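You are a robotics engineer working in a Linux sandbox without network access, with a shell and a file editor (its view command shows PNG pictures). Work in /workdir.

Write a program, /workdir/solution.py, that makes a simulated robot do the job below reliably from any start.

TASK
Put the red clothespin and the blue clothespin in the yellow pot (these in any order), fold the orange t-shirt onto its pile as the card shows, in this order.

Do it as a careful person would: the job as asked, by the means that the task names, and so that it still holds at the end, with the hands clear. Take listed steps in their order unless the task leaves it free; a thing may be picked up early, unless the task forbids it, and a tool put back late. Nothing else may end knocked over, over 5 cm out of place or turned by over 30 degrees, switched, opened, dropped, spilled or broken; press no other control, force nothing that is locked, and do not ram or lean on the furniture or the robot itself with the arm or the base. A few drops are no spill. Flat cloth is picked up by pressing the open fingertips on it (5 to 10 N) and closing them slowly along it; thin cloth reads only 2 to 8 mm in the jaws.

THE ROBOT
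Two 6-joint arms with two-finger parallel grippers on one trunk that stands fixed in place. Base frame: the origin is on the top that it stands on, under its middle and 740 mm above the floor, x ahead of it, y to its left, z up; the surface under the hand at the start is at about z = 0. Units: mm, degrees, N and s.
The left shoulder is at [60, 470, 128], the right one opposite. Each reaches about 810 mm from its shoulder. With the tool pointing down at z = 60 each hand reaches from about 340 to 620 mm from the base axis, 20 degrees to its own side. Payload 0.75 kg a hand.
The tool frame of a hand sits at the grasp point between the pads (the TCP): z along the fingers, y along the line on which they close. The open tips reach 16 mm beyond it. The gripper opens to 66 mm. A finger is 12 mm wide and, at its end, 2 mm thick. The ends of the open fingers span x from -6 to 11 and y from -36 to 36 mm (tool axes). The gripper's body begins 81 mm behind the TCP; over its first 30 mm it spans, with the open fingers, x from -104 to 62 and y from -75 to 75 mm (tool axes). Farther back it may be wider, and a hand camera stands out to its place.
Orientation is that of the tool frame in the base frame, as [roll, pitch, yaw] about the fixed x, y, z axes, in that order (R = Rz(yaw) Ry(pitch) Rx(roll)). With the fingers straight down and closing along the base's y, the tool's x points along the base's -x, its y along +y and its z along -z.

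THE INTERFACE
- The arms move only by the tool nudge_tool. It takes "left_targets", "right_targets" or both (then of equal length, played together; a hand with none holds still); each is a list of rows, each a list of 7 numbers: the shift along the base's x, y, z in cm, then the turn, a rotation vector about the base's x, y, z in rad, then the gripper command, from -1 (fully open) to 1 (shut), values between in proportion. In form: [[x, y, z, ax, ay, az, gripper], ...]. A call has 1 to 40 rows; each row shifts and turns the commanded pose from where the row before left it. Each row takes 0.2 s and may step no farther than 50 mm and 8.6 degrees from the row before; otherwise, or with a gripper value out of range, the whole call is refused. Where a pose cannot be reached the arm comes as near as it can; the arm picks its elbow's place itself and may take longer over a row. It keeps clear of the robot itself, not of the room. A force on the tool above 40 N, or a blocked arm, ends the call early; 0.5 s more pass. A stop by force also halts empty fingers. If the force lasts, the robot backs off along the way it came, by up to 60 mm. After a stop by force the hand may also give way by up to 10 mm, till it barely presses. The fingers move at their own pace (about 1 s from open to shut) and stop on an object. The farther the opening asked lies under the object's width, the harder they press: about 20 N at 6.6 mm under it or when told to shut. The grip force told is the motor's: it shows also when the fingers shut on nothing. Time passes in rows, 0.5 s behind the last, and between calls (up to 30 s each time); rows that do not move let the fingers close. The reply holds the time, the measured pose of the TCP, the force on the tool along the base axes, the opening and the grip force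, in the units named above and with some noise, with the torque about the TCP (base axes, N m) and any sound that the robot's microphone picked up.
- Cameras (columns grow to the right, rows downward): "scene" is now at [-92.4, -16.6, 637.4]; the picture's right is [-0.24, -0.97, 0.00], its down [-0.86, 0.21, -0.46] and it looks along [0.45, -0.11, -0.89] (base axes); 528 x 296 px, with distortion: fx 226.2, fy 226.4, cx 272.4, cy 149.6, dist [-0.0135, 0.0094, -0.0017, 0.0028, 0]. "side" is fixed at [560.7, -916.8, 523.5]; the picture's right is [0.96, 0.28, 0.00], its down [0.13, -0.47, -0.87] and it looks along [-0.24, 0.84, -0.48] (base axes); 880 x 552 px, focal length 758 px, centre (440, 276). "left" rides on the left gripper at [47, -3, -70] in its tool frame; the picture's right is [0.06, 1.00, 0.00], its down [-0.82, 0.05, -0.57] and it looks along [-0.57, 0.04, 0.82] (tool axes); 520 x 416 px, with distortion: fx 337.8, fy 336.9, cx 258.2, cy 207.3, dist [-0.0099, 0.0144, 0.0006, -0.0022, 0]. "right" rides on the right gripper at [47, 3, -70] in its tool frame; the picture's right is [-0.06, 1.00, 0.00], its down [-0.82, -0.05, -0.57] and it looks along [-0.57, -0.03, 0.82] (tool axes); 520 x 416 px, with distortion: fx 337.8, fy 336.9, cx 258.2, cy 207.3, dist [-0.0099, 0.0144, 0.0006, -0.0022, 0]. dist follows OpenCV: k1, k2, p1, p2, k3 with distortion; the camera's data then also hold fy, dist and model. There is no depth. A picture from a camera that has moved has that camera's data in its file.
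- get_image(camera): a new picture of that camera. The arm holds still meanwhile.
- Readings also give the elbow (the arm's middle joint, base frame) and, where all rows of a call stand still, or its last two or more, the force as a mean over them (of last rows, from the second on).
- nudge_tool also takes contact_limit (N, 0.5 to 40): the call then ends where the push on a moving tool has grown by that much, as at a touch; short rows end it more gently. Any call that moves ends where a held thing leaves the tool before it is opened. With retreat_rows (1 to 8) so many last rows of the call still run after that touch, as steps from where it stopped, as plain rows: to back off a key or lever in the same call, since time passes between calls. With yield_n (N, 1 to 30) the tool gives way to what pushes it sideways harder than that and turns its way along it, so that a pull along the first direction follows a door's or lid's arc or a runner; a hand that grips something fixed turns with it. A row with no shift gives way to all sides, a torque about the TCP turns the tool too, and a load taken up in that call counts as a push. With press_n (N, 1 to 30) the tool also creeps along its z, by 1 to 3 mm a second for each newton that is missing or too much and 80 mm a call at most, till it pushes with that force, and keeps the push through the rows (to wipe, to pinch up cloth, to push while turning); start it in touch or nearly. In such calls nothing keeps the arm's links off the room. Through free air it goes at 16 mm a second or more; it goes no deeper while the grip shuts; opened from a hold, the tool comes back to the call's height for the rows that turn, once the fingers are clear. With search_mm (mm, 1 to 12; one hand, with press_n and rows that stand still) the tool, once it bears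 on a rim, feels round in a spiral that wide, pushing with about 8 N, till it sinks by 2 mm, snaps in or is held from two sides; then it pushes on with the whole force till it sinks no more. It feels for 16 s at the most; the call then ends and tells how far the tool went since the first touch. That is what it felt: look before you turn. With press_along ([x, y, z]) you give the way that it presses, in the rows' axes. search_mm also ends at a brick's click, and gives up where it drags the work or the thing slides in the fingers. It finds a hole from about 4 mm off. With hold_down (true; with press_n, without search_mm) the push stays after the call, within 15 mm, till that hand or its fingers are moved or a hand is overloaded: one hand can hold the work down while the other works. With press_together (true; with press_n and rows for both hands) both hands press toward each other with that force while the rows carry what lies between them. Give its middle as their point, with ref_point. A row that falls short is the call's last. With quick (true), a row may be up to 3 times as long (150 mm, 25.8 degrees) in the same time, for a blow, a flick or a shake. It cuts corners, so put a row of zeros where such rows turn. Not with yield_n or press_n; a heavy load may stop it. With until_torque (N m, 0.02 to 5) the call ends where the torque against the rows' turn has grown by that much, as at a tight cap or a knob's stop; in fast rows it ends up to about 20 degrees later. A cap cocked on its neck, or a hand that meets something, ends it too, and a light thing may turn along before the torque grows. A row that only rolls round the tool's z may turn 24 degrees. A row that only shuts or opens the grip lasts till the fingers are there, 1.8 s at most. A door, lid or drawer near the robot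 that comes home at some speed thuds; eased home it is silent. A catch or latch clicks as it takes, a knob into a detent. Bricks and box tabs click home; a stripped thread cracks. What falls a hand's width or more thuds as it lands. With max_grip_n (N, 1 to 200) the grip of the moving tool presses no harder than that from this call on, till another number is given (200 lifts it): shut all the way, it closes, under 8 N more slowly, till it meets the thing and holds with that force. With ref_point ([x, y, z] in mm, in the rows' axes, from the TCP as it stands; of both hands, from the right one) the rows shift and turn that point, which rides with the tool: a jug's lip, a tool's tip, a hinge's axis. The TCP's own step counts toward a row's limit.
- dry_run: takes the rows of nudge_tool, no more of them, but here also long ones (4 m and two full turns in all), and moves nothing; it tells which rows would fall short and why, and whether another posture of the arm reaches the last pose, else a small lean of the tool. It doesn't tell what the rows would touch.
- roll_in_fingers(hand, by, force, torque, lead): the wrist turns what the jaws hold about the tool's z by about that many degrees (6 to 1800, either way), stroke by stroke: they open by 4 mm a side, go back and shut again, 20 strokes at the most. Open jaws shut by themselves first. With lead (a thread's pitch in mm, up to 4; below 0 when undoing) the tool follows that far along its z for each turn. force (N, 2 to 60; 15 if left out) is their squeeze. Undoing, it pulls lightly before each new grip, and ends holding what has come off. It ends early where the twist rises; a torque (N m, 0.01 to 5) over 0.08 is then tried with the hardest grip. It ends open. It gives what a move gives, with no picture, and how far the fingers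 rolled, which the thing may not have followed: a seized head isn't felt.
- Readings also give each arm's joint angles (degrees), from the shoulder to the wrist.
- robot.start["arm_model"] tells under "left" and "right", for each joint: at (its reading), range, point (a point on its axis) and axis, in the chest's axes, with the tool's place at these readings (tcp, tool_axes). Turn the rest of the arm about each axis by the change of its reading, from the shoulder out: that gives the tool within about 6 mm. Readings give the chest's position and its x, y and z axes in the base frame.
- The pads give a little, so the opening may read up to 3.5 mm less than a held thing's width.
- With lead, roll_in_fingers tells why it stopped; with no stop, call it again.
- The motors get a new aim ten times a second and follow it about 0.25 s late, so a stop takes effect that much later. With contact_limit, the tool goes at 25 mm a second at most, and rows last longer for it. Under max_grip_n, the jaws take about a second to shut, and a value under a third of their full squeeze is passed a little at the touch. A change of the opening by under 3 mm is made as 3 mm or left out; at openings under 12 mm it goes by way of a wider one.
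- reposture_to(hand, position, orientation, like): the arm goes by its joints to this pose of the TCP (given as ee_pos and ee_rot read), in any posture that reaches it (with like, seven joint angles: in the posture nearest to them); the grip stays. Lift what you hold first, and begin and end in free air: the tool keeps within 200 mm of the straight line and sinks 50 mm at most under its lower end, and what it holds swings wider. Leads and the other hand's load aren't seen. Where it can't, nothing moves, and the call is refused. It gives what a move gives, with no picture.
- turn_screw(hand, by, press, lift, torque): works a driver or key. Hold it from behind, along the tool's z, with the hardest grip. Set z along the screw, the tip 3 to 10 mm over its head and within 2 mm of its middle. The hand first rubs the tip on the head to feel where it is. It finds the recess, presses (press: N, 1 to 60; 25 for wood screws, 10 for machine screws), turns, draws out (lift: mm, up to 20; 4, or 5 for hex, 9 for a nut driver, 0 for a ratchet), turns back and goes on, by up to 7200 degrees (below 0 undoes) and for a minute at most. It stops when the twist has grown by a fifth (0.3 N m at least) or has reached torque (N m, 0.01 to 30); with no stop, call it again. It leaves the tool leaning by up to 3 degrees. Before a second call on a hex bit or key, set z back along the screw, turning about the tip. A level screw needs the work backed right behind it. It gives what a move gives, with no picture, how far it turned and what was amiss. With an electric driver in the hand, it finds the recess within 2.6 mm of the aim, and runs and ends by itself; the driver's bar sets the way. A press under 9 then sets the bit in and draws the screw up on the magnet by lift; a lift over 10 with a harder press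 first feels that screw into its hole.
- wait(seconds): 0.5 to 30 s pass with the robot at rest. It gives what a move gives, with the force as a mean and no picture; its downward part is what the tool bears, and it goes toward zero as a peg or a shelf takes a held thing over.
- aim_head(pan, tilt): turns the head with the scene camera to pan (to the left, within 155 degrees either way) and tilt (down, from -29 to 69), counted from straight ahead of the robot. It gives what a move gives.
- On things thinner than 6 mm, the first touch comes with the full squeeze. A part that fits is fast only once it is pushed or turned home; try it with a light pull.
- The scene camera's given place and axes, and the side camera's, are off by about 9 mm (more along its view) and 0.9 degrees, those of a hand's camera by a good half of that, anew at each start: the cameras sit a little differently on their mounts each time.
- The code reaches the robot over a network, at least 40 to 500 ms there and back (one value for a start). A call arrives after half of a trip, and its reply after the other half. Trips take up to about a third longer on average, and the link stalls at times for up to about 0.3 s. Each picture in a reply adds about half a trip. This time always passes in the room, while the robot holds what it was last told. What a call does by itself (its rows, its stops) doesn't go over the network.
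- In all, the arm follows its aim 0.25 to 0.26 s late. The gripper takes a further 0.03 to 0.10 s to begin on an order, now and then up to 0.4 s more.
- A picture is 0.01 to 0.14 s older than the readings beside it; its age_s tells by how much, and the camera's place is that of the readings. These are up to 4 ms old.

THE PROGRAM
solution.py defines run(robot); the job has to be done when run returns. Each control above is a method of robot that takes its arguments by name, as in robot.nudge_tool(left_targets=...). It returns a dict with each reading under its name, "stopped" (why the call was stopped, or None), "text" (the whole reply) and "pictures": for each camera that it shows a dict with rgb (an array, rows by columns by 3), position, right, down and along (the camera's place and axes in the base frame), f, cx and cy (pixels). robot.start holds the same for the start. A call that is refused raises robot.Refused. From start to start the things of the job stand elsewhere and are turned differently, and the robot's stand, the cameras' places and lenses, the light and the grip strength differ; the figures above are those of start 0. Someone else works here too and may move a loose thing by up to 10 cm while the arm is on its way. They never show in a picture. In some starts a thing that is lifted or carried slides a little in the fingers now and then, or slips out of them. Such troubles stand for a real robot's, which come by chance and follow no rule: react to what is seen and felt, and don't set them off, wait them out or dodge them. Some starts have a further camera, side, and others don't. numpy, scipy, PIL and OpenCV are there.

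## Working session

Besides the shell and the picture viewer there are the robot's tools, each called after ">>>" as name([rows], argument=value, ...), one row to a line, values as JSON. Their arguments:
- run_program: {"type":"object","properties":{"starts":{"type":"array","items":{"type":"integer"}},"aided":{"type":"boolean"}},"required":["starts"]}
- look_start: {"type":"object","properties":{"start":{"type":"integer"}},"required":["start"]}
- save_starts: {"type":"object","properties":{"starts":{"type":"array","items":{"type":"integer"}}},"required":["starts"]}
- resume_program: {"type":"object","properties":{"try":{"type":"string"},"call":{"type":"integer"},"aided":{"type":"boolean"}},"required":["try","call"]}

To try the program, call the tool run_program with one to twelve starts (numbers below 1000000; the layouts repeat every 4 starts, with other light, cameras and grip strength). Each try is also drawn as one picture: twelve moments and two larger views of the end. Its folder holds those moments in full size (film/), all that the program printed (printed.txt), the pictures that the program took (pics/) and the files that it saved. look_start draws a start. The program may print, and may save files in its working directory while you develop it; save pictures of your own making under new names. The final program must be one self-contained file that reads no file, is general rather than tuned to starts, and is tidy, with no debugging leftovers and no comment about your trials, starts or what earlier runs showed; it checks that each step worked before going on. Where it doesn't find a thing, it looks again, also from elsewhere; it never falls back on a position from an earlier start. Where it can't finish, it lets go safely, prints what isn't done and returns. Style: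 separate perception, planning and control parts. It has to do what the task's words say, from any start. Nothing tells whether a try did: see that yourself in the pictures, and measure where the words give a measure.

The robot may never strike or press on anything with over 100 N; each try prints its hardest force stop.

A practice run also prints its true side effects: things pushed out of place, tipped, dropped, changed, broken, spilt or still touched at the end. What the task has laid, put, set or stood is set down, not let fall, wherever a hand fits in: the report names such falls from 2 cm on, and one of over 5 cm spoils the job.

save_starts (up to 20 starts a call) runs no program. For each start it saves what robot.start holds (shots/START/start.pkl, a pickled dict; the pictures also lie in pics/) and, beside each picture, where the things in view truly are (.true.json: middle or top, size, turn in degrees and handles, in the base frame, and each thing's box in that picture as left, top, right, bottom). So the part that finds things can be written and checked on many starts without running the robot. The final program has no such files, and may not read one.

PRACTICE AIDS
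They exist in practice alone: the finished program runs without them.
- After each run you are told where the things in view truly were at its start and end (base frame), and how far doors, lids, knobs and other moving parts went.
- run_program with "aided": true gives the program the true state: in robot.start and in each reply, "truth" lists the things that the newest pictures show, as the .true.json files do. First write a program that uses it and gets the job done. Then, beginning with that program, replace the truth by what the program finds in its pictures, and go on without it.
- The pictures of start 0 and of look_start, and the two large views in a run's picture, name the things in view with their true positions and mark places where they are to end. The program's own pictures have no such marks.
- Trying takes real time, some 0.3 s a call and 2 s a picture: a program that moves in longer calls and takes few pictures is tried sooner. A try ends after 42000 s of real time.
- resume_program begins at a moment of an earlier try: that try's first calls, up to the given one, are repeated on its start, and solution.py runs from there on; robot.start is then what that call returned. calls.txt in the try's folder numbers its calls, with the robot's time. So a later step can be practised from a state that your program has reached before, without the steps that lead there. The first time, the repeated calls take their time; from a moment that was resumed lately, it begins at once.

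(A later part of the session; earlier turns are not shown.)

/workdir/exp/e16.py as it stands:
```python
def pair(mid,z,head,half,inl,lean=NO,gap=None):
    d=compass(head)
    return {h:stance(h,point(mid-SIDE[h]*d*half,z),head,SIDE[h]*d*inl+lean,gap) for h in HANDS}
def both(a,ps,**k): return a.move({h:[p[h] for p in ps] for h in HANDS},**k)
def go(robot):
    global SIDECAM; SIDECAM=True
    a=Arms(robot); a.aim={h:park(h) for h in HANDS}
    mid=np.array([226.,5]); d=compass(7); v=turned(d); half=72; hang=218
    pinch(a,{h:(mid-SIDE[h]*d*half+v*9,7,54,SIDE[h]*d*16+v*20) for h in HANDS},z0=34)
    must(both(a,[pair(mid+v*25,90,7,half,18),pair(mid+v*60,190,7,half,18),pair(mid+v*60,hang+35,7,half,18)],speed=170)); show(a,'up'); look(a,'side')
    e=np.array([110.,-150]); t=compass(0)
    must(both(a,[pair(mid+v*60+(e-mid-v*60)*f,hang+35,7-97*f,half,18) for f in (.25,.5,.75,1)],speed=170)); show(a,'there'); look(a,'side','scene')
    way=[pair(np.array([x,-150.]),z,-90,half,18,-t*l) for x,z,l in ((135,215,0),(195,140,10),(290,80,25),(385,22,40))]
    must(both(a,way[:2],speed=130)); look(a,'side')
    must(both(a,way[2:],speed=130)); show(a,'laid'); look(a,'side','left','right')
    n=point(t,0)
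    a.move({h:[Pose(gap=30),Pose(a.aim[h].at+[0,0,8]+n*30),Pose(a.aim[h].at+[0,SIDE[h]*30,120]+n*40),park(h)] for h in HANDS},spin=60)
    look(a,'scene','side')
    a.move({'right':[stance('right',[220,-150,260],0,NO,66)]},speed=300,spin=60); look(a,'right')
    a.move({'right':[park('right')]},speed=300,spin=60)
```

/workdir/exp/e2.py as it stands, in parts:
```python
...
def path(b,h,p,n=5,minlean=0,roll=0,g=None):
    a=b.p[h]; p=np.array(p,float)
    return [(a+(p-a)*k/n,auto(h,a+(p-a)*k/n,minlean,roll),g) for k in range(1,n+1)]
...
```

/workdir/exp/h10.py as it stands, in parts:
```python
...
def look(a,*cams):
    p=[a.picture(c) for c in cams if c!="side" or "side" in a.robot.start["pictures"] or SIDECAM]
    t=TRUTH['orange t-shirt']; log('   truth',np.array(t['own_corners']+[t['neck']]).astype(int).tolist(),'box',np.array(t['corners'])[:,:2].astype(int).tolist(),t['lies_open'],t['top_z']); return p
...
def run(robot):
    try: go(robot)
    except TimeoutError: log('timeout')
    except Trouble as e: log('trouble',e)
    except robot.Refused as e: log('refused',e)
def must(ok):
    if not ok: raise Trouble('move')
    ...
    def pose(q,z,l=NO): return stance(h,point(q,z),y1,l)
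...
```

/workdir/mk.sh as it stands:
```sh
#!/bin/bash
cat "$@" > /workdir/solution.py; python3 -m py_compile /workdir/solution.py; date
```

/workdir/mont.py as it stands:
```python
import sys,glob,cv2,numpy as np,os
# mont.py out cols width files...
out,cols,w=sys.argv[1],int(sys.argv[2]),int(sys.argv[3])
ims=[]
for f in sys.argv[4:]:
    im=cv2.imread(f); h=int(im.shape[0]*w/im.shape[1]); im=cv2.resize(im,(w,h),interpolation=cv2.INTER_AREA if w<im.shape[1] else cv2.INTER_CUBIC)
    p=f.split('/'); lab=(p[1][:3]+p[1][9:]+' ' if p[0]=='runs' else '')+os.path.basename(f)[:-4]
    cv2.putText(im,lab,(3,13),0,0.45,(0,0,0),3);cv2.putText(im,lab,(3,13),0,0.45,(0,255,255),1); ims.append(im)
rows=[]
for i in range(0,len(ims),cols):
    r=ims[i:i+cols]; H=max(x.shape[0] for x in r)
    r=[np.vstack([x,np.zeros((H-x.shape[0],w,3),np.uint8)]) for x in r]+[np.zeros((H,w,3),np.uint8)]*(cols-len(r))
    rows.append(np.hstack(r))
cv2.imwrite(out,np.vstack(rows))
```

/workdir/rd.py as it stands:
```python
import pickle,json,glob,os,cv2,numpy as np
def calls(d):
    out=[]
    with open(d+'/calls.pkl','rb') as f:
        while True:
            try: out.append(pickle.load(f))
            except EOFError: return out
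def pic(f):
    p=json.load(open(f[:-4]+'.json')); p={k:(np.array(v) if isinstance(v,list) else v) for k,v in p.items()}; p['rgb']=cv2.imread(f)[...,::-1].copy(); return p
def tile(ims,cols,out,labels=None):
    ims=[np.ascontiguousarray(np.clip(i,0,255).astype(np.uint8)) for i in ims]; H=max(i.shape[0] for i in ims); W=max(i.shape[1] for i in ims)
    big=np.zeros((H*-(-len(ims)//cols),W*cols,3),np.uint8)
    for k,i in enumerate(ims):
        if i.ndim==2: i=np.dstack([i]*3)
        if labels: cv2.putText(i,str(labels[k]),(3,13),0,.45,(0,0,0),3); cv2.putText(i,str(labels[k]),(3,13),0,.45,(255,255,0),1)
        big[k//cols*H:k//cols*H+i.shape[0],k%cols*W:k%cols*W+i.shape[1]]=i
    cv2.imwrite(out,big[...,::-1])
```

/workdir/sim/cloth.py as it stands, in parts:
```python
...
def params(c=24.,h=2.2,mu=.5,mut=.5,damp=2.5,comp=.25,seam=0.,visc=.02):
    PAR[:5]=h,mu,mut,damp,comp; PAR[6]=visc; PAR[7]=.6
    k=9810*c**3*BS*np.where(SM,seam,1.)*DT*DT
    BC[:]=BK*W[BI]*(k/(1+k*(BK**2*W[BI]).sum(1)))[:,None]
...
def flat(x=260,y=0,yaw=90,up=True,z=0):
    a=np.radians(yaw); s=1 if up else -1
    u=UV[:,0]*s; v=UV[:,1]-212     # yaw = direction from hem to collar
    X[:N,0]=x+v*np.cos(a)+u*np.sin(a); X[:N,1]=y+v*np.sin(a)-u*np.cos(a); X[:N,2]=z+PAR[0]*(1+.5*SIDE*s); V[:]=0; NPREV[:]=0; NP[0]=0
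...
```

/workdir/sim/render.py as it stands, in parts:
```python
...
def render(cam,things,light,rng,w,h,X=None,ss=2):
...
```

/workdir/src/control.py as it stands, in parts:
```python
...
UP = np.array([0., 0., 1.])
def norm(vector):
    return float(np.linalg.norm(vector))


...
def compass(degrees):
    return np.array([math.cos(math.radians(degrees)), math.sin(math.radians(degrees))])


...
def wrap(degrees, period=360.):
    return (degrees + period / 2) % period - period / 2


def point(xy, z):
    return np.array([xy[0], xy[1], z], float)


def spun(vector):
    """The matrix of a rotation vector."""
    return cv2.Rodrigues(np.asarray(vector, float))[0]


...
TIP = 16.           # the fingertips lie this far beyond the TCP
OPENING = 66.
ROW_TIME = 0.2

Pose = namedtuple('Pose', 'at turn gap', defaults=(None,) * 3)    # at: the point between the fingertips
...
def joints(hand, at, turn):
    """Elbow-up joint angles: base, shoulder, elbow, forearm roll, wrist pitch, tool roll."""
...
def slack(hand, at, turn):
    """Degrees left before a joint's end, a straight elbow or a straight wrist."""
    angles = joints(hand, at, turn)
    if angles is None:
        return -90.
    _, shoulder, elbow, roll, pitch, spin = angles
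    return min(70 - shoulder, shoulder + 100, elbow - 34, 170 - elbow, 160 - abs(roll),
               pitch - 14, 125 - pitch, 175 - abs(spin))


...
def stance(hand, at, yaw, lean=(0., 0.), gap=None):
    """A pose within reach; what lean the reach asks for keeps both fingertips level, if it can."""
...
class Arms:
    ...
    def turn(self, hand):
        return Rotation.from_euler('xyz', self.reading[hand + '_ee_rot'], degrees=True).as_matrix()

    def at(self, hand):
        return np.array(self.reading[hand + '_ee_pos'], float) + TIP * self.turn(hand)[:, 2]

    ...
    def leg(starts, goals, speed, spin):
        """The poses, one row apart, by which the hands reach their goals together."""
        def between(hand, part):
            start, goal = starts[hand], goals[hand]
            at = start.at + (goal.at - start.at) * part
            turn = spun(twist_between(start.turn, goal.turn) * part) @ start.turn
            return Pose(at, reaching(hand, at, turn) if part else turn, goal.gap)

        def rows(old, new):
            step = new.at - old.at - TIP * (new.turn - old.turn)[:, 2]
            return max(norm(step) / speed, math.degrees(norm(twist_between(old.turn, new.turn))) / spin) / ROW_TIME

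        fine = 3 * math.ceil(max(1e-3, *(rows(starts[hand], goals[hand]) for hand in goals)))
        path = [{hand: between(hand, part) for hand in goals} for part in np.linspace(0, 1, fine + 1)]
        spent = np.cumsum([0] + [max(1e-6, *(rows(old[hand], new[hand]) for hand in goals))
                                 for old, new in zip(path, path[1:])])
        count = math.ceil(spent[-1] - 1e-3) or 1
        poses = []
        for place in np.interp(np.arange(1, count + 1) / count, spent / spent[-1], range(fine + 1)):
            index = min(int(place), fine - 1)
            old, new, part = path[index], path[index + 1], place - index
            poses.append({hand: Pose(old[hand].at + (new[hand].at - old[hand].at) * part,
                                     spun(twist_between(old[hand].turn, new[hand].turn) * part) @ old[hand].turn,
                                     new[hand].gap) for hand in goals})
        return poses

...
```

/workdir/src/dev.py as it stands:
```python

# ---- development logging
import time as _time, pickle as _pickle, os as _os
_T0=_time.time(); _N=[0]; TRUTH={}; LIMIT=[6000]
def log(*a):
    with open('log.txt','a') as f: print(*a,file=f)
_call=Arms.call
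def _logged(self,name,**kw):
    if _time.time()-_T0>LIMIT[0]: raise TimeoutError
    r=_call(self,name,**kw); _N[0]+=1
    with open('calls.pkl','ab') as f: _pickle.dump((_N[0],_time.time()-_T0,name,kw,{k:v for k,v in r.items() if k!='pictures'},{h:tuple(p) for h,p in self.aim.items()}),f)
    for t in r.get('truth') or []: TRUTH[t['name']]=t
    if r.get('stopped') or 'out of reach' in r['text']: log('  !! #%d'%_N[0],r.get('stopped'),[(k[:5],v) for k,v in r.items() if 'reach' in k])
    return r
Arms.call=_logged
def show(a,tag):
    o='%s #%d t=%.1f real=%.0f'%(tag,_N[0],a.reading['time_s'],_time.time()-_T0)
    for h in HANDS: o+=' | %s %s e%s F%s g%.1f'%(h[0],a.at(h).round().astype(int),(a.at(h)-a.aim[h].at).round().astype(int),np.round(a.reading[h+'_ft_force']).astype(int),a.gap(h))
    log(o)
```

View /workdir/tmp/a.png

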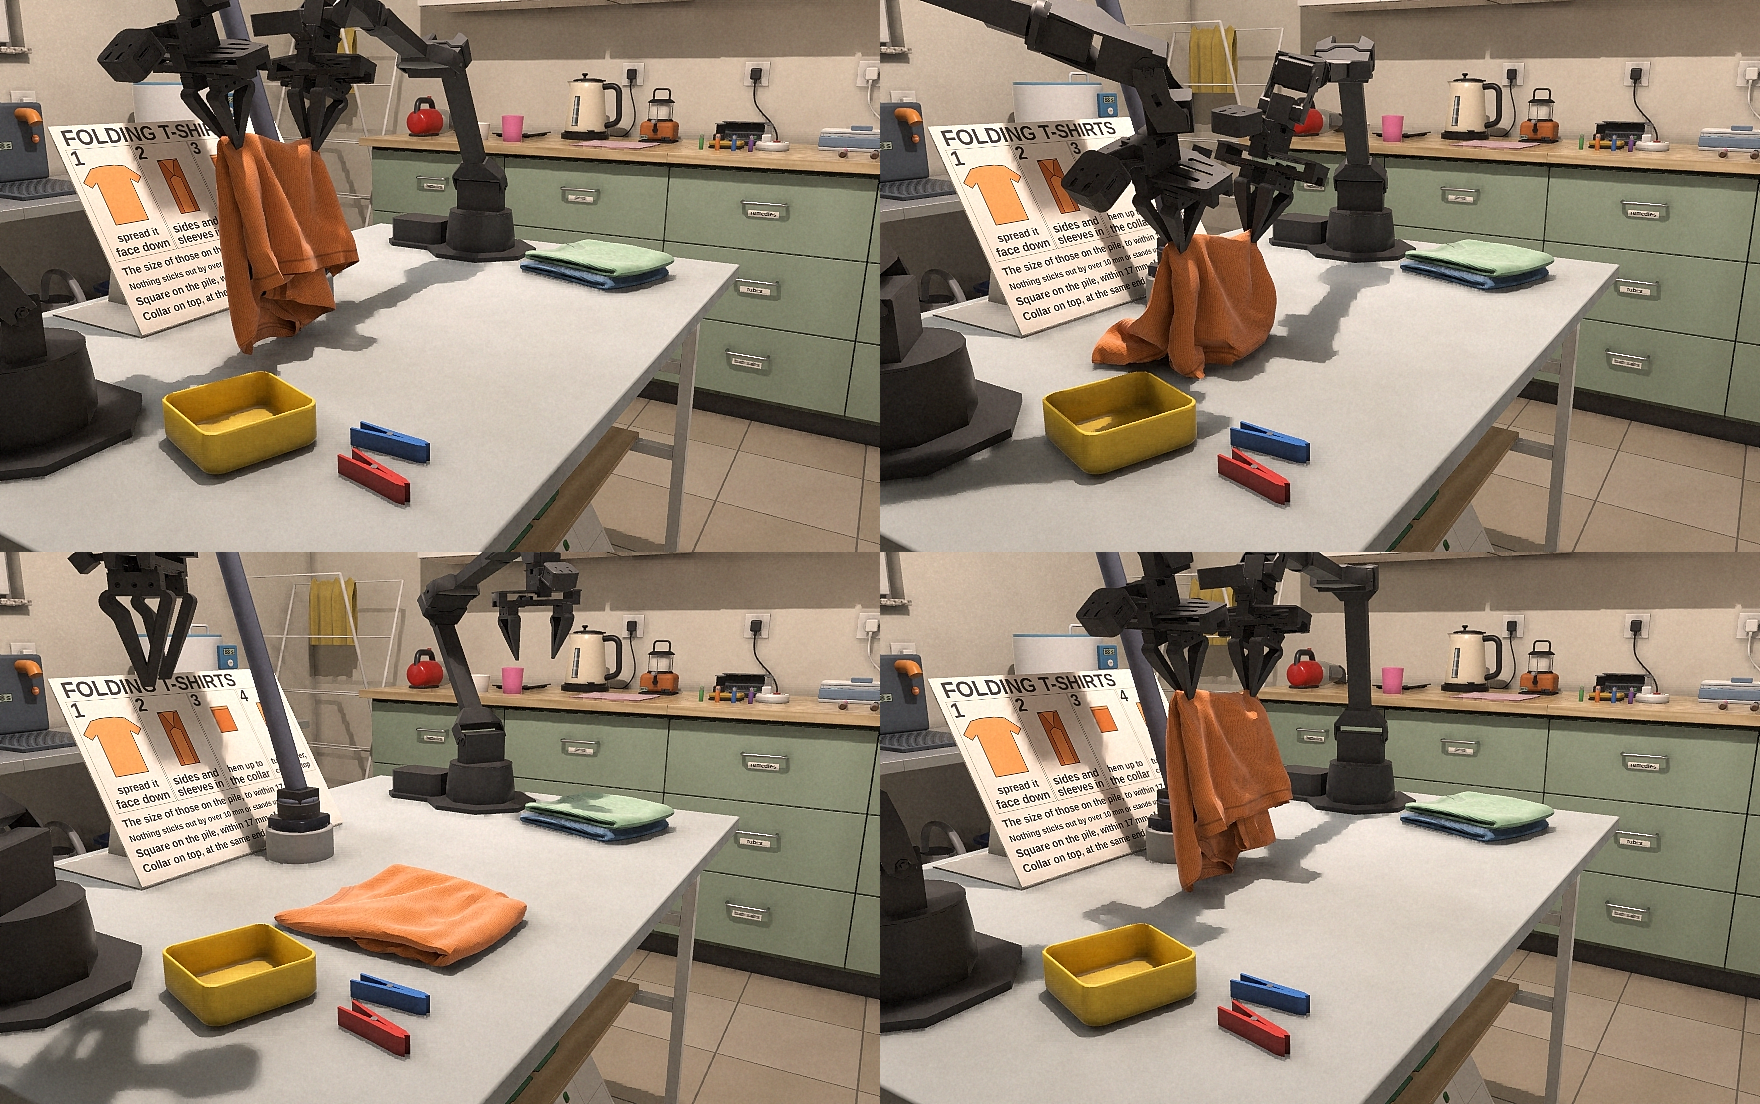

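```bash
cd /workdir
python3 - <<'E'
s=open('exp/e16.py').read()
a=s.index("    e=np.array([110"); b=s.index("    n=point(t,0)")
s=s[:a]+"""    y=-110.; e=np.array([265.,y]); t=compass(0)
    must(both(a,[pair(mid+v*60+(e-mid-v*60)*f,hang+35,7-97*f,half,18) for f in (.25,.5,.75,1)],speed=170)); show(a,'there')
    def way(*l): return [pair(np.array([x,y]),z,-90,half,18,-t*k) for x,z,k in l]
    must(both(a,way((235,222,0),(170,185,-8),(100,115,-15)),speed=130)); show(a,'back'); look(a,'side')
    must(both(a,way((170,125,0),(250,125,5)),speed=130)); look(a,'side')
    must(both(a,way((340,115,15)),speed=130)); look(a,'side')
    must(both(a,way((410,70,30),(470,20,40)),speed=130)); show(a,'laid'); look(a,'side')
"""+s[b:].replace("[220,-150,260]","[300,-110,260]")
open('exp/e17.py','w').write(s)
E
./mk.sh src/control.py src/view.py src/see.py src/dev.py exp/h10.py exp/e17.py
cat > tmp/k1.py <<'E'
import sys; sys.path.insert(0,'.')
exec(open('solution.py').read())
half=72; t=compass(0)
def rep(ps):
    for h,p in ps.items(): print(h,p.at.round(),(p.turn[:,2]).round(2),joints(h,p.at,p.turn).round(),round(slack(h,p.at,p.turn)),end=' | ')
    print()
for x,z,l in ((265,253,0),(100,115,-15),(410,70,30),(470,20,40),(500,28,40)): rep(pair(np.array([x,-110.]),z,-90,half,18,-t*l))
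E
python3 tmp/k1.py
```

```text
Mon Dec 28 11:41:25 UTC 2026
left [265. -38. 253.] [ 0.   -0.31 -0.95] [-65.  31.  39.   7.  94. -23.] 5 | right [ 265. -182.  253.] [-0.    0.31 -0.95] [  47.  -11.   96.  -12.   81. -137.] 38 | 
left [100. -38. 115.] [ 0.25 -0.31 -0.92] [-92.  19.  87. -18.  58.   9.] 44 | right [ 100. -182.  115.] [ 0.25  0.31 -0.92] [ 94. -21. 134.  20.  52. 166.] 9 | 
left [410. -38.  70.] [-0.49 -0.67 -0.56] [-39.  58.  40.  56.  84. -68.] 6 | right [ 410. -182.   70.] [-0.49  0.29 -0.82] [  26.   35.   72.  -29.   93. -112.] 32 | 
left [470. -38.  20.] [-0.27 -0.73 -0.63] [-37.  61.  41.  53.  70. -87.] 7 | right [ 470. -182.   20.] [-0.59  0.31 -0.74] [  22.   58.   43.  -32.  106. -113.] 9 | 
left [500. -38.  28.] [-0.18 -0.8  -0.57] [-35.  62.  41.  58.  65. -98.] 7 | right [ 500. -182.   28.] [-0.48  0.39 -0.79] [  21.   57.   42.  -33.  101. -107.] 8 | 
```

>>> resume_program(try="016_start9", call=82, aided=true)

```text
start 9: the program ran to its end; ended at 140 s after 12 calls; force stops 0; side effects: child tee is still touched; picture: runs/020_start9/film.png
truly, at the start (base frame, mm): red clothespin middle [408.0, -382.0, 9.0], turned 75.0 degrees; yellow pot top [251.0, -377.0, 4.0], turned 71.0 degrees; blue clothespin middle [385.0, -325.0, 9.0], turned 90.0 degrees; orange t-shirt middle [284.0, -12.0, 34.0], its own corners (two of the hem, then the upper outer ends) [[278.0, -53.0, 1.0], [258.0, -3.0, 2.0], [277.0, 103.0, 1.0], [343.0, -50.0, 1.0]], the middle of its top edge [276.0, 24.0, 44.0], 18% lying open; folded green t-shirt middle [318.0, 414.0, 31.0], turned 73.0 degrees; folded blue t-shirt middle [308.0, 412.0, 10.0], turned 70.0 degrees; pot middle [251.0, -377.0, 20.0], turned 71.0 degrees
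truly, at the end (base frame, mm): red clothespin middle [408.0, -382.0, 9.0], turned 75.0 degrees; blue clothespin middle [385.0, -325.0, 9.0], turned 90.0 degrees; orange t-shirt middle [171.0, -119.0, 68.0], its own corners (two of the hem, then the upper outer ends) [[219.0, -24.0, 16.0], [187.0, -178.0, 10.0], [193.0, -102.0, 31.0], [216.0, -114.0, 7.0]], the middle of its top edge [245.0, -141.0, 7.0], 17% lying open; pot middle [251.0, -377.0, 20.0], turned 71.0 degrees; folding card middle [-159.0, -24.0, 133.0], turned 90.0 degrees
truly, parts that move: green mailer front wall turns from 90 (shut) to 0 (open) degrees: 0 at the start, 0 to 0 on the way, 0 at the end
```

```bash
cd /workdir; cat runs/020_start9/log.txt; python3 - <<'E'
from rd import *
c=calls('runs/020_start9')[-1]; print(c[4]['text'][:900])
E
ls runs/020_start9/film
```

```text
over #2 t=125.7 real=131 | l [153   5  34] e[ 7 -1 13] F[ 0 -3  3] g54.0 | r [295  23  33] e[-3  0  5] F[0 0 3] g54.0
pressed #3 t=127.5 real=182 | l [152   5  18] e[0 0 0] F[ 1 -1  2] g54.0 | r [296  24  19] e[0 0 0] F[0 1 2] g54.0
pinched #6 t=130.7 real=288 | l [153   5  14] e[0 0 0] F[ 1 -4 10] g5.9 | r [296  26   5] e[0 0 0] F[1 1 8] g6.7
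up #9 t=133.8 real=390 | l [146  55 242] e[ -1  -1 -11] F[ 1  7 -6] g5.5 | r [289  74 228] e[ -1   1 -25] F[ 8 15  6] g5.9
   truth [[140, 73, 78], [284, 98, 75], [199, 81, 102], [234, 53, 72], [223, 51, 7]] box [[309, 70], [292, 130], [114, 100], [135, 31]] 0.1 260.0
there #11 t=137.6 real=515 | l [262 -37 242] e[ -3   1 -11] F[-7 14 -8] g4.8 | r [ 264 -179  243] e[ -1   3 -10] F[5 5 3] g5.5
  !! #12 None [('right', 'row 10 (row 10: joint 6 at its end (1 is at the shoulder); short by 4.0 mm and 3.0 degrees)')]
trouble move
time_s: 140.3
left_ee_pos: [142.0, -35.2, 159.1]
left_ee_rot: [170.4, 15.7, 88.7]
left_ft_force: [1.6, -10.1, 0.5]
left_ft_torque: [0.03, 0.1, -0.01]
left_finger_gap: 4.8
left_gripper_force: 28.8
left_joint angles: [83.7, 19.6, 0.0, 78.4, -8.2, 65.4, -4.0]
left_elbow: [77.0, 314.0, 391.0]
right_ee_pos: [144.7, -194.3, 168.3]
right_ee_rot: [160.3, -38.7, 97.7]
right_ft_force: [2.9, 4.8, 2.2]
right_ft_torque: [-0.25, -0.14, 0.26]
right_finger_gap: 5.5
right_gripper_force: 18.3
right_joint angles: [77.3, -36.9, 0.0, 144.1, -12.4, 31.1, 174.8]
right_elbow: [31.0, -599.0, 404.0]
right hand out of reach, approached as far as the arm can: row 10 (row 10: joint 6 at its end (1 is at the shoulder); short by 4.0 mm and 3.0 degrees)
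left joints allow a turn about the tool's z of: [170.0, -180.0]
right joints allow a turn about the tool's z of: [0.0, -350.0]
chest position: [-0.0, 0.0, 128.2]
chest 
00_116s.png
01_116s.png
02_125s.png
03_125s.png
04_125s.png
05_125s.png
06_134s.png
07_134s.png
08_134s.png
09_134s.png
10_140s.png
11_140s.png
```

```bash
cd /workdir; python3 - <<'E'
import cv2
im=cv2.imread('runs/020_start9/film.png'); print(im.shape); h=im.shape[0]
cv2.imwrite('tmp/a.png',im[int(h*.55):])
E
```

```text
(1000, 1280, 3)
```

View /workdir/tmp/a.png

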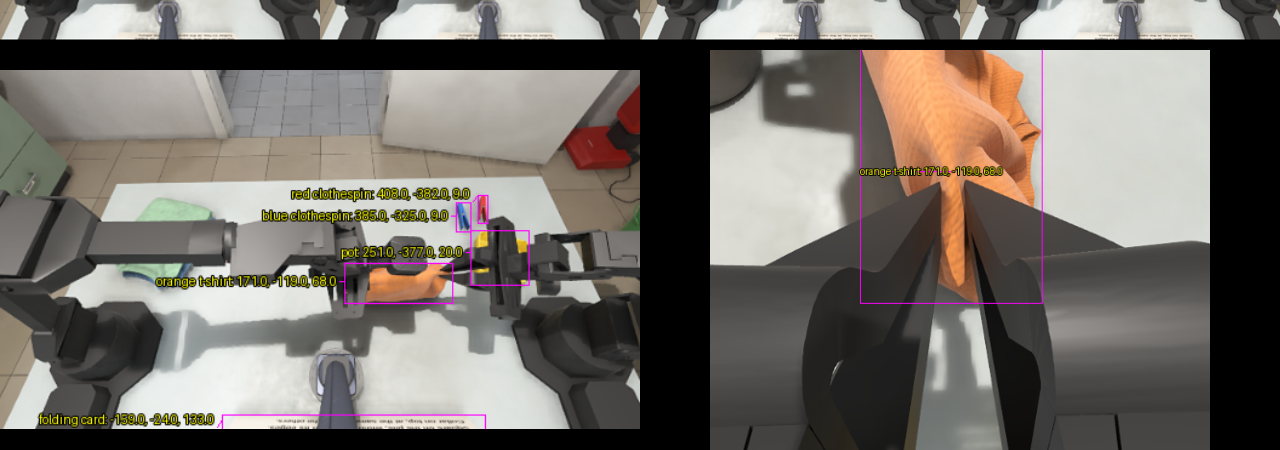

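```bash
cd /workdir
python3 - <<'E'
s=open('src/control.py').read()
s=s.replace("""    _, shoulder, elbow, roll, pitch, spin = angles
    return min(70 - shoulder, shoulder + 100, elbow - 34, 170 - elbow, 160 - abs(roll),
               pitch - 14, 125 - pitch, 175 - abs(spin))
""","""    _, shoulder, elbow, roll, pitch, _ = angles
    return min(70 - shoulder, shoulder + 100, elbow - 34, 170 - elbow, 160 - abs(roll), pitch - 14, 125 - pitch)


def tool_roll(hand, pose):
    angles = joints(hand, pose.at, pose.turn)
    return 0. if angles is None else angles[5]


def unwound(hand, before, pose):
    \"\"\"The pose, rolled back as far as it would wind the wrist past its end.\"\"\"
    start = tool_roll(hand, before)
    roll = start + wrap(tool_roll(hand, pose) - start)
    excess = roll - np.clip(roll, -ROLL_RANGE, ROLL_RANGE)
    return pose._replace(turn=pose.turn @ spun(UP * math.radians(excess)))
""")
s=s.replace("OPENING = 66.\n","OPENING = 66.\nROLL_RANGE = 166.\n")
s=s.replace("""        spent = np.cumsum(""","""        for old, new in zip(path, path[1:]):
            new.update({hand: unwound(hand, old[hand], new[hand]) for hand in goals})
        spent = np.cumsum(""")
open('src/control.py','w').write(s)
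exec(s)
for y in (-100,-130,-150,-170): 
    p=stance('right',[150,-200,100],y); b=stance('right',[150,-200,100],-60); print(tool_roll('right',p),tool_roll('right',unwound('right',b,p)))
E
cat > lab.py <<'E'
"""cloth-only bench: ideal pins"""
import sys,os,math,time
os.environ['OMP_NUM_THREADS']=os.environ['OPENBLAS_NUM_THREADS']='1'
sys.path[:0]=['/workdir/sim','/workdir/src']
import numpy as np, cv2, cloth as C, render as RD
from scipy.spatial.transform import Rotation as Rot
N=C.N; FILM=[]; BOXES=[]
def X(): return C.X[:N,:3]
def setup(**k):
    C.params(**k); C.KON[:]=0; C.NP[0]=0; C.ACC[:]=0; C.NBOX[0]=0; C.PAR[5]=2000; FILM.clear(); BOXES.clear()
def box(c,yaw,half,mu=.8):
    k=C.NBOX[0]; R=Rot.from_euler('z',yaw,degrees=True).as_matrix(); C.BOX[k,0]=(*c,mu); C.BOX[k,1:4,:3]=R.T; C.BOX[k,4]=(*half,(np.linalg.norm(half)+3)**2); C.NBOX[0]+=1; BOXES.append(RD.box(c,R,half,(.6,.8,.62)))
def load(x): C.X[:N,:3]=x; C.V[:]=0; C.NPREV[:]=0; C.NP[0]=0
class Grip:
    def __init__(s,idx,at=None,squeeze=None):
        s.idx=np.array(idx); s.p=X()[s.idx].mean(0).astype(float) if at is None else np.array(at,float); s.l=X()[s.idx]-s.p; s.R=np.eye(3)
def near(p,r,ax=(1,1,0)): return np.flatnonzero(np.linalg.norm((X()-p)*ax,axis=1)<r)
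def mat(u,v,r): return np.flatnonzero(np.linalg.norm(C.UV-[u,v],axis=1)<r)
def rot(*v): return Rot.from_rotvec(np.radians(v)).as_matrix()
def go(gs,ps,Rs=None,speed=150,T=None):
    ps=[np.array(p,float) for p in ps]; Rs=Rs or [g.R for g in gs]
    T=T or max(.2,max(np.linalg.norm(p-g.p) for g,p in zip(gs,ps))/speed); n=int(T/.02); st=[(g.p.copy(),g.R.copy(),Rot.from_matrix(R@g.R.T).as_rotvec()) for g,R in zip(gs,Rs)]
    for i in range(1,n+1):
        k=0
        for g,p,(p0,R0,w) in zip(gs,ps,st):
            a=g.p+g.l@g.R.T; g.p=p0+(p-p0)*i/n; g.R=Rot.from_rotvec(w*i/n).as_matrix()@R0; b=g.p+g.l@g.R.T; m=len(g.idx)
            C.PI[k:k+m]=g.idx[:,None]; C.PB[k:k+m]=(1,0,0,1); C.P0[k:k+m,:3]=a; C.P1[k:k+m,:3]=b; k+=m
        C.NP[0]=k; C.J.run(4)
def rest(T=.6): C.NP[0]=0; C.J.run(int(T*200))
def snap(tag=''): FILM.append((tag,X().copy()))
def pic(x,eye,at,f=620,size=(310,260)):
    z=np.array(at,float)-eye; z/=np.linalg.norm(z); r=np.cross(z,[0,0,1.]); r/=np.linalg.norm(r); cam=dict(position=np.array(eye,float),right=r,down=np.cross(z,r),along=z,f=f,cx=size[0]/2,cy=size[1]/2)
    return RD.render(cam,[RD.box((0,0,-15),np.eye(3),(900,900,15),(.85,.86,.87))]+BOXES,(.3,-.4,1),np.random.default_rng(0),*size,X=x)[...,::-1].copy()
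def frames(views=((300,-700,420),)):
    out=[]
    for tag,x in FILM:
        c=(x.max(0)+x.min(0))/2
        for v in views:
            im=pic(x,c+v,c,f=620*min(1,330/np.ptp(x,axis=0).max())); cv2.putText(im,tag,(3,14),0,.45,(0,0,0),1); out.append(im)
    FILM.clear(); return out
def save(ims,cols=6,path='/workdir/tmp/a.png'):
    ims=ims+[ims[0]*0]*(-len(ims)%cols); cv2.imwrite(path,np.vstack([np.hstack(ims[i:i+cols]) for i in range(0,len(ims),cols)]))
def arc(gs,ends,axis,top=.8,turn=180):
    p0=[g.p.copy() for g in gs]
    for t in np.radians(np.arange(20,181,20)):
        go(gs,[p+(np.array(e)-p)*(1-math.cos(t))/2+[0,0,top*np.linalg.norm(np.array(e)-p)/2*math.sin(t)] for p,e in zip(p0,ends)],[rot(*(np.array(axis)*turn*t/math.pi))]*len(gs))
def strip(wh=90,wc=94):
    # face down, hem at y=+215, collar toward -y, centre x=235
    C.flat(235,3,-90,False); rest(.4)
    for s in (-1,1):
        sg=np.sign((X()[C.vid(156,0),0]-235)*s); gs=[Grip(mat(sg*156,8,16)),Grip(mat(sg*235,322,17))]
        arc(gs,[(235+s*(2*w+10-abs(g.p[0]-235)),g.p[1],12) for g,w in zip(gs,(wh,wc))],(0,-s,0)); rest()
def hemfold(L=229):
    y=X()[:,1].max(); gs=[Grip(near((235+s*80,y-6,0),17)) for s in (-1,1)]; yf=X()[:,1].min()+L
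    arc(gs,[(g.p[0],2*yf-g.p[1]-28,26) for g in gs],(1,0,0)); rest()
E
cat > tmp/l2.py <<'E'
from lab import *
ims=[]
for k in (dict(c=11,h=1.6,mu=.8,mut=.8,seam=1),dict(c=8,h=1.6,mu=.8,mut=.8,seam=1),dict(c=14,h=1.6,mu=.8,mut=.8,seam=.3)):
    t=time.time(); setup(**k); C.flat(235,3,-90,False); rest(.5); snap('flat %.0f'%X()[:,2].max()); strip(); snap('strip %.0f w%.0f'%(X()[:,2].max(),np.ptp(X()[:,0]))); hemfold(); snap('packet %.0f l%.0f'%(X()[:,2].max(),np.ptp(X()[:,1])))
    np.save('tmp/packet%d.npy'%k['c'],X())
    y=X()[:,1].max(); gs=[Grip(near((235+s*72,y-8,0),17)) for s in (-1,1)]
    for dy,z,a in ((-25,90,30),(-70,190,70),(-90,255,90)): go(gs,[(235+s*72,y+dy,z) for s in (-1,1)],[rot(a,0,0)]*2)
    go(gs,[g.p for g in gs],T=1); snap('hang'); print(k,X()[C.KEYS].round().tolist(),time.time()-t)
    ims+=frames()[:3]; snap('hang'); ims+=frames(((300,-700,300),(750,-100,100),(100,-100,-700)))
save(ims)
E
STEP=12 PYTHONPATH=. python3 tmp/l2.py
```

```text
-171.56505117707798 -166.0
158.434948822922 -166.00000000000003
138.43494882292202 -166.00000000000003
118.43494882292202 -166.00000000000003Traceback (most recent call last):
  File "/workdir/tmp/l2.py", line 1, in <module>
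    from lab import *
  File "/workdir/lab.py", line 5, in <module>
    import numpy as np, cv2, cloth as C, render as RD
ModuleNotFoundError: No module named 'cv2'
```

View /workdir/tmp/a.png

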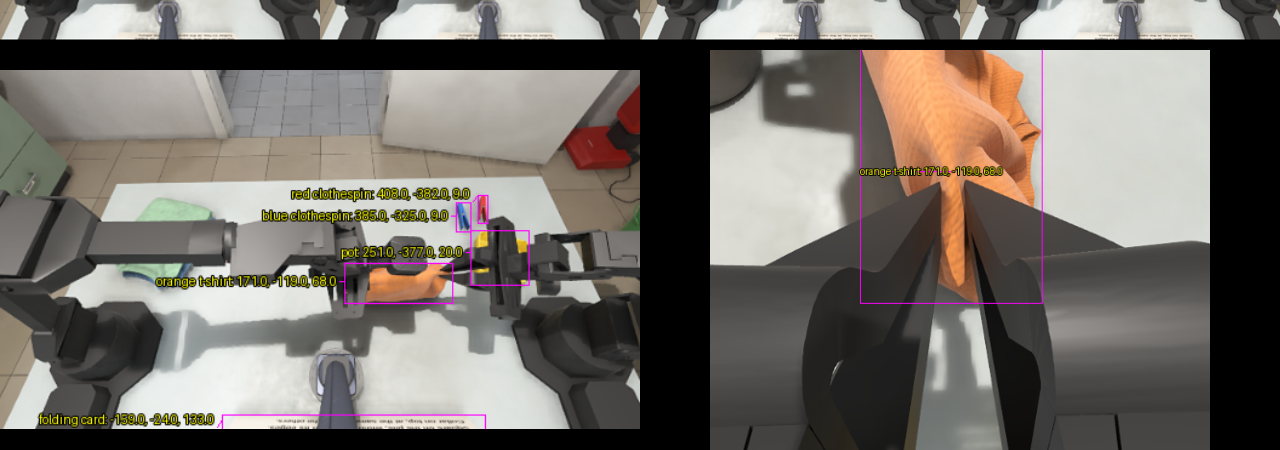

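```bash
cd /workdir; cat > py <<'E'
#!/bin/bash
PYTHONPATH=/workdir:$PYTHONPATH exec python3 "$@"
E
chmod +x py; STEP=12 ./py tmp/l2.py
```

```text
{'c': 11, 'h': 1.6, 'mu': 0.8, 'mut': 0.8, 'seam': 1} [[307.0, -78.0, 63.0], [173.0, -96.0, 63.0], [251.0, -50.0, 124.0], [218.0, -90.0, 129.0], [234.0, -50.0, 60.0]] 7.983721971511841
{'c': 8, 'h': 1.6, 'mu': 0.8, 'mut': 0.8, 'seam': 1} [[290.0, -78.0, 69.0], [171.0, -80.0, 65.0], [225.0, -56.0, 117.0], [246.0, -88.0, 105.0], [229.0, -47.0, 57.0]] 7.817783355712891
{'c': 14, 'h': 1.6, 'mu': 0.8, 'mut': 0.8, 'seam': 0.3} [[344.0, -88.0, 54.0], [178.0, -89.0, 57.0], [262.0, -70.0, 124.0], [199.0, -80.0, 140.0], [237.0, -53.0, 64.0]] 8.008871793746948
```

View /workdir/tmp/a.png

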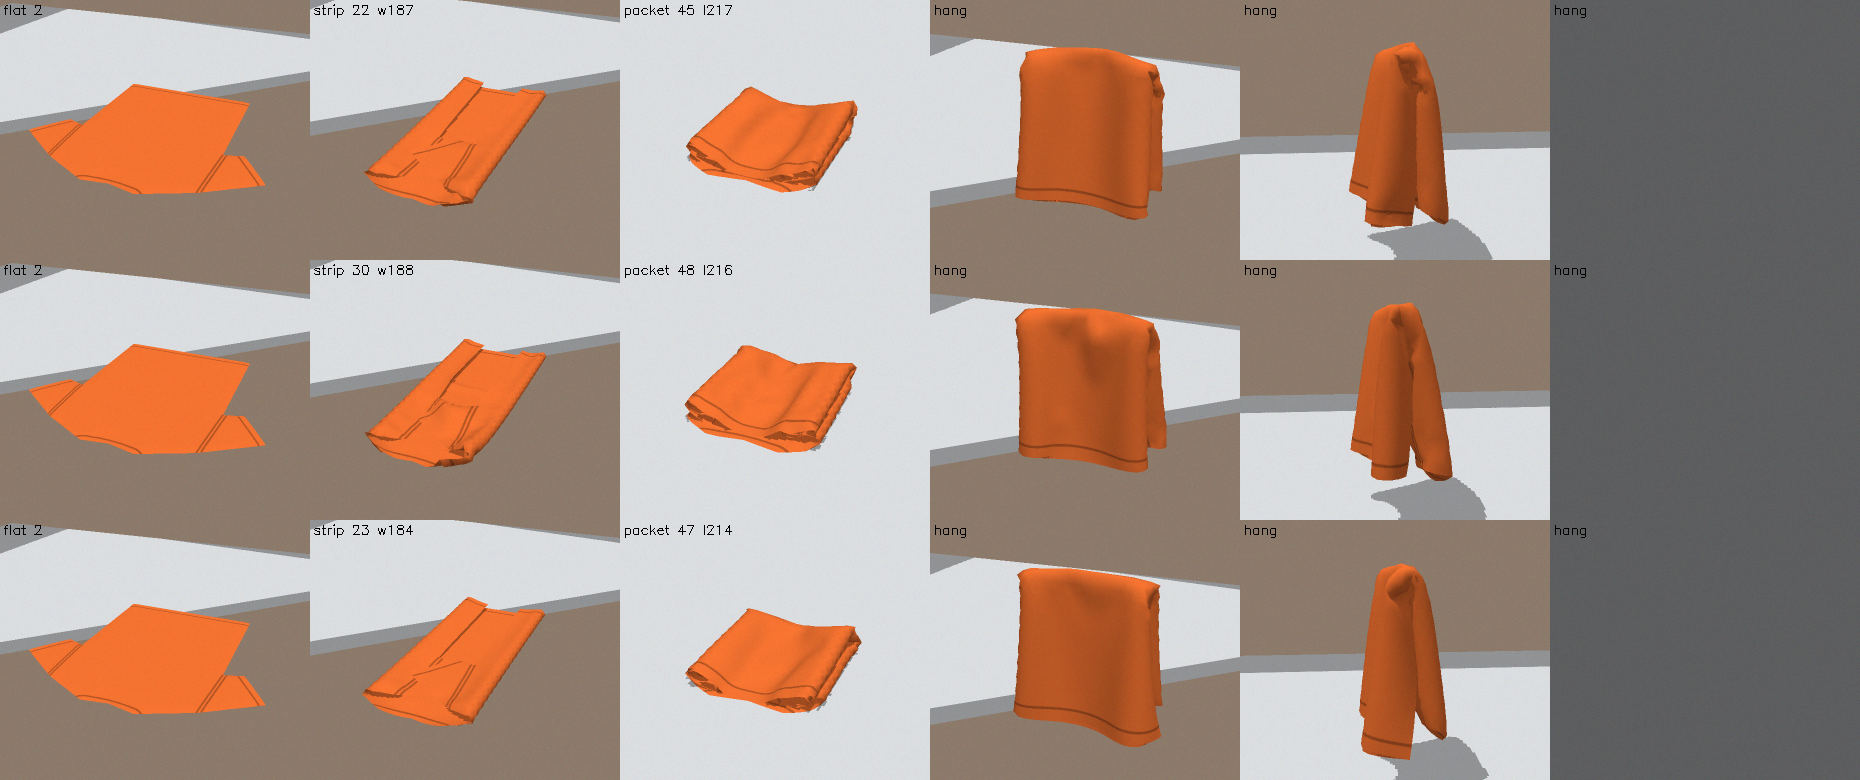

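```bash
cd /workdir; cat > tmp/l3.py <<'E'
from lab import *
import pickle
KS=(dict(c=11,h=1.5,mu=.8,mut=.8,seam=1),dict(c=9,h=1.5,mu=1.,mut=.8,seam=1),dict(c=13,h=1.5,mu=.6,mut=.8,seam=.5))
def packet(i,wh,L):
    f=f'tmp/pk_{i}_{wh}_{L}.npy'; setup(**KS[i])
    if not os.path.exists(f): strip(wh); hemfold(L+12); np.save(f,X())
    load(np.load(f)); rest(.2)
def hang(u=72,bow=0,pull=0):
    # turn the packet so that its fold end faces -x ... then lift: chest faces -x
    x=X().copy(); y=x[:,1].max(); x[:,:2]-=[235,y]; x[:,:2]=np.c_[-x[:,1],x[:,0]]; load(x)
    gs=[Grip(near((8,s*u,0),17)) for s in (-1,1)]
    for dx,z,a in ((25,90,30),(70,190,70),(100,270,90)): go(gs,[(dx,s*(u+pull*a/90),z) for s in (-1,1)],[rot(0,0,s*bow*a/90)@rot(0,a,0) for s in (-1,1)])
    go(gs,[g.p for g in gs],T=.6); return gs
def path(gs,pts,**k):
    for x,z,a in pts: go(gs,[(x,g.p[1],z) for g in gs],[rot(0,90+a,0)]*2,**k)
def score(z0):
    x=X(); K=x[C.KEYS]; top=x[C.UV[:,1]>230]; w=np.percentile(top[:,1],[.5,99.5])
    return 'c%.0f,%.0f out%.0f z%.0f'%(K[0,1],K[1,1],max(w[0]-x[:,1].min(),x[:,1].max()-w[1]),x[:,2].max()-z0)
def pile(near): box((near+114,0,21),0,(114,94,21))
def V(name,i,wh=90,L=229,**h):
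    packet(i,wh,L); gs=hang(**h); z0=42
    if name=='bare': path(gs,((125,215,0),(185,140,10),(280,80,25),(375,22,60))); z0=0
    if name=='edge': pile(190); path(gs,((125,230,0),(190,180,10),(300,125,25),(410,66,60)))
    if name=='high': pile(150); path(gs,((150,235,0),(260,150,25),(370,66,60)))
    if name=='low': pile(250); path(gs,((125,225,0),(250,130,15),(360,100,35),(470,66,60)))
    if name=='back': pile(150); path(gs,((85,215,0),(20,170,-10),(-50,115,-25),(30,125,0),(120,130,5),(230,130,15),(310,100,30),(370,66,60)))
    rest(); s=score(z0); snap(f'{name}{i} {s}'); return s
if __name__=='__main__':
    ims=[]
    for name,k in eval(sys.argv[1]):
        print(name,k,[V(name,i,**k) for i in range(3)],flush=True); ims+=frames(((-1,-1,800),(-300,-700,250)))
    save(ims,path=sys.argv[2])
E
export STEP=12; ./py - <<'E'
import sys; sys.path.insert(0,'tmp')
from l3 import *
for i in range(3): packet(i,90,229); print(np.ptp(X(),axis=0))
E
./py tmp/l3.py "[('bare',{}),('edge',{}),('high',{})]" tmp/b1.png & ./py tmp/l3.py "[('low',{}),('back',{}),('edge',dict(wh=72))]" tmp/b2.png; wait; python3 mont.py tmp/a.png 1 1860 tmp/b1.png tmp/b2.png
```

```text
[188.44061 229.7368   45.98492]
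[189.51393  231.78369   47.769756]
[196.96243  226.70436   46.245632]
bare {} ['c54,-49 out9 z56', 'c66,-62 out13 z64', 'c65,-26 out7 z45']
low {} ['c64,-49 out16 z45', 'c59,-46 out15 z43', 'c62,-44 out7 z42']
edge {} ['c59,-43 out14 z48', 'c70,-58 out18 z43', 'c60,-37 out7 z43']
back {} ['c53,-49 out15 z51', 'c55,-67 out17 z63', 'c61,-20 out6 z40']
high {} ['c78,-61 out11 z49', 'c57,-78 out12 z48', 'c66,-31 out3 z48']
edge {'wh': 72} ['c74,-50 out8 z43', 'c40,-38 out2 z47', 'c61,-106 out31 z46']
```

View /workdir/tmp/a.png

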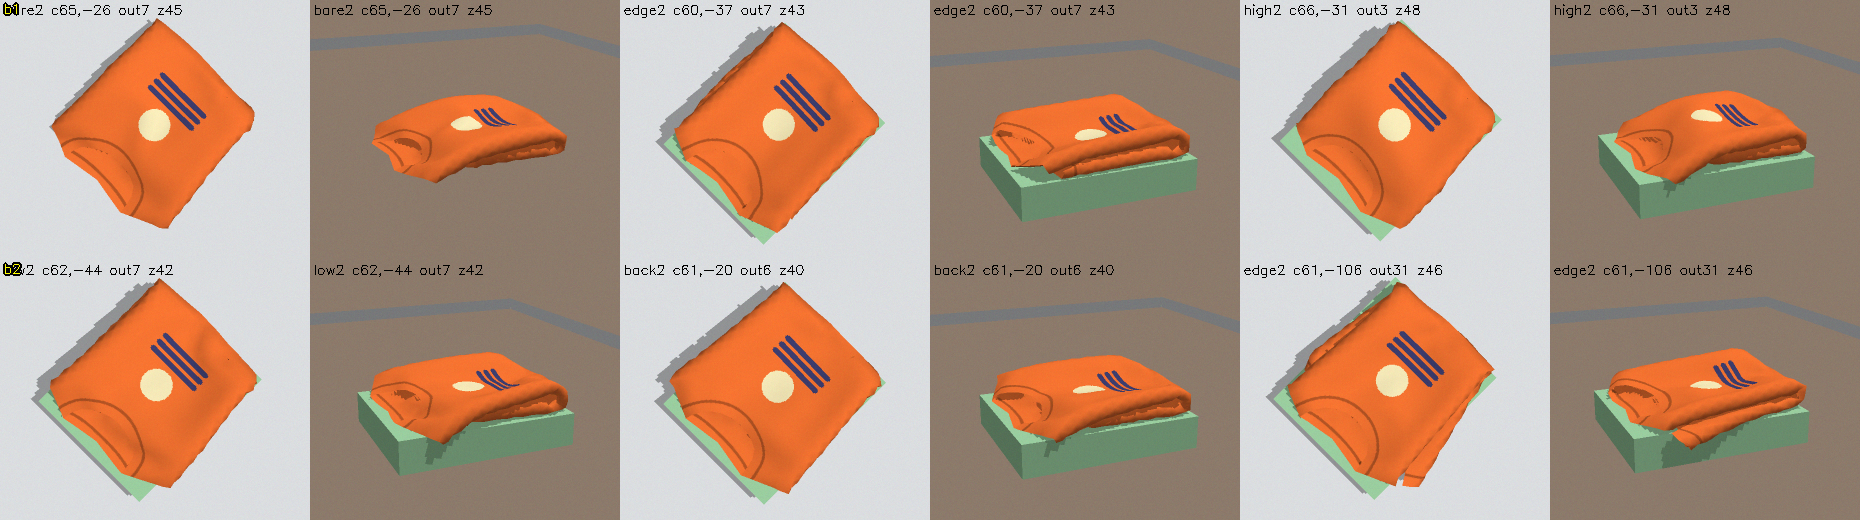

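```bash
cd /workdir; cat > tmp/l4.py <<'E'
import sys; sys.path.insert(0,'tmp')
from l3 import *
ims=[]
for k in eval(sys.argv[1]):
    o=[]
    for i in range(3):
        h=dict(k); packet(i,h.pop('wh',90),h.pop('L',229)); gs=hang(**h); K=X()[C.KEYS]; hem=X()[C.UV[:,1]<3]; a='h%.0f,%.0f w%.0f'%(K[0,1],K[1,1],np.ptp(hem[:,1]))
        pile(190); path(gs,((125,230,0),(190,180,10),(300,125,25),(410,66,60))); rest(); o.append(a+' '+score(42))
    print(k,o,flush=True)
E
export STEP=12; ./py tmp/l4.py "[{},dict(u=50),dict(u=82),dict(pull=6),dict(bow=30),dict(bow=-30),dict(wh=80)]" & ./py tmp/l4.py "[dict(pull=-8),dict(L=244),dict(wh=60),dict(wh=72,u=60),dict(u=60,bow=45),dict(u=60,bow=-45)]"; wait
```

```text
{} ['h68,-44 w165 c59,-43 out14 z48', 'h60,-70 w204 c70,-58 out18 z43', 'h62,-39 w174 c60,-37 out7 z43']
{'pull': -8} ['h61,-51 w159 c65,-49 out4 z47', 'h71,-66 w190 c76,-74 out19 z57', 'h66,-40 w171 c54,-37 out8 z45']
{'u': 50} ['h61,-44 w159 c63,-44 out8 z46', 'h59,-40 w153 c68,-50 out8 z46', 'h57,-47 w161 c63,-60 out9 z43']
{'u': 82} ['h62,-44 w165 c72,-52 out17 z46', 'h76,-69 w205 c78,-65 out17 z45', 'h75,-44 w190 c92,-45 out20 z42']
{'L': 244} ['h55,-55 w185 c57,-51 out5 z48', 'h74,-47 w171 c76,-49 out8 z48', 'h85,-58 w184 c95,-71 out24 z41']
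{'pull': 6} ['h65,-50 w164 c55,-49 out15 z43', 'h69,-59 w192 c72,-50 out26 z44', 'h59,-40 w172 c65,-62 out15 z42']
{'bow': 30} ['h62,-50 w179 c86,-60 out17 z48', 'h51,-59 w186 c76,-54 out25 z47', 'h58,-29 w175 c66,-19 out10 z43']
{'bow': -30} ['h45,-34 w114 c55,-46 out7 z45', 'h76,-59 w166 c68,-69 out19 z45', 'h71,-43 w168 c83,-52 out19 z45']
{'wh': 60} ['h3,25 w148 c2,24 out8 z27', 'h-63,-89 w101 c-36,-80 out15 z73', 'h23,47 w95 c33,43 out17 z46']
{'wh': 72, 'u': 60} ['h60,-44 w175 c70,-41 out9 z44', 'h67,-34 w150 c52,-36 out4 z45', 'h36,-69 w171 c35,-85 out27 z41']
{'u': 60, 'bow': 45} ['h47,-44 w169 c61,-54 out8 z46', 'h57,-44 w174 c66,-58 out4 z46', 'h57,-44 w182 c61,-60 out5 z43']
{'wh': 80} ['h56,-51 w178 c58,-60 out12 z43', 'h57,-67 w182 c60,-76 out11 z47', 'h45,-54 w169 c50,-55 out5 z42']
{'u': 60, 'bow': -45} ['h48,-52 w113 c57,-61 out5 z43', 'h68,-49 w128 c89,-51 out15 z45', 'h56,-47 w108 c62,-50 out14 z43']/workdir/lab.py:16: RuntimeWarning: Mean of empty slice.
  s.idx=np.array(idx); s.p=X()[s.idx].mean(0).astype(float) if at is None else np.array(at,float); s.l=X()[s.idx]-s.p; s.R=np.eye(3)
numpy/_core/_methods.py:136: RuntimeWarning: invalid value encountered in divide
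  ret = um.true_divide(
```

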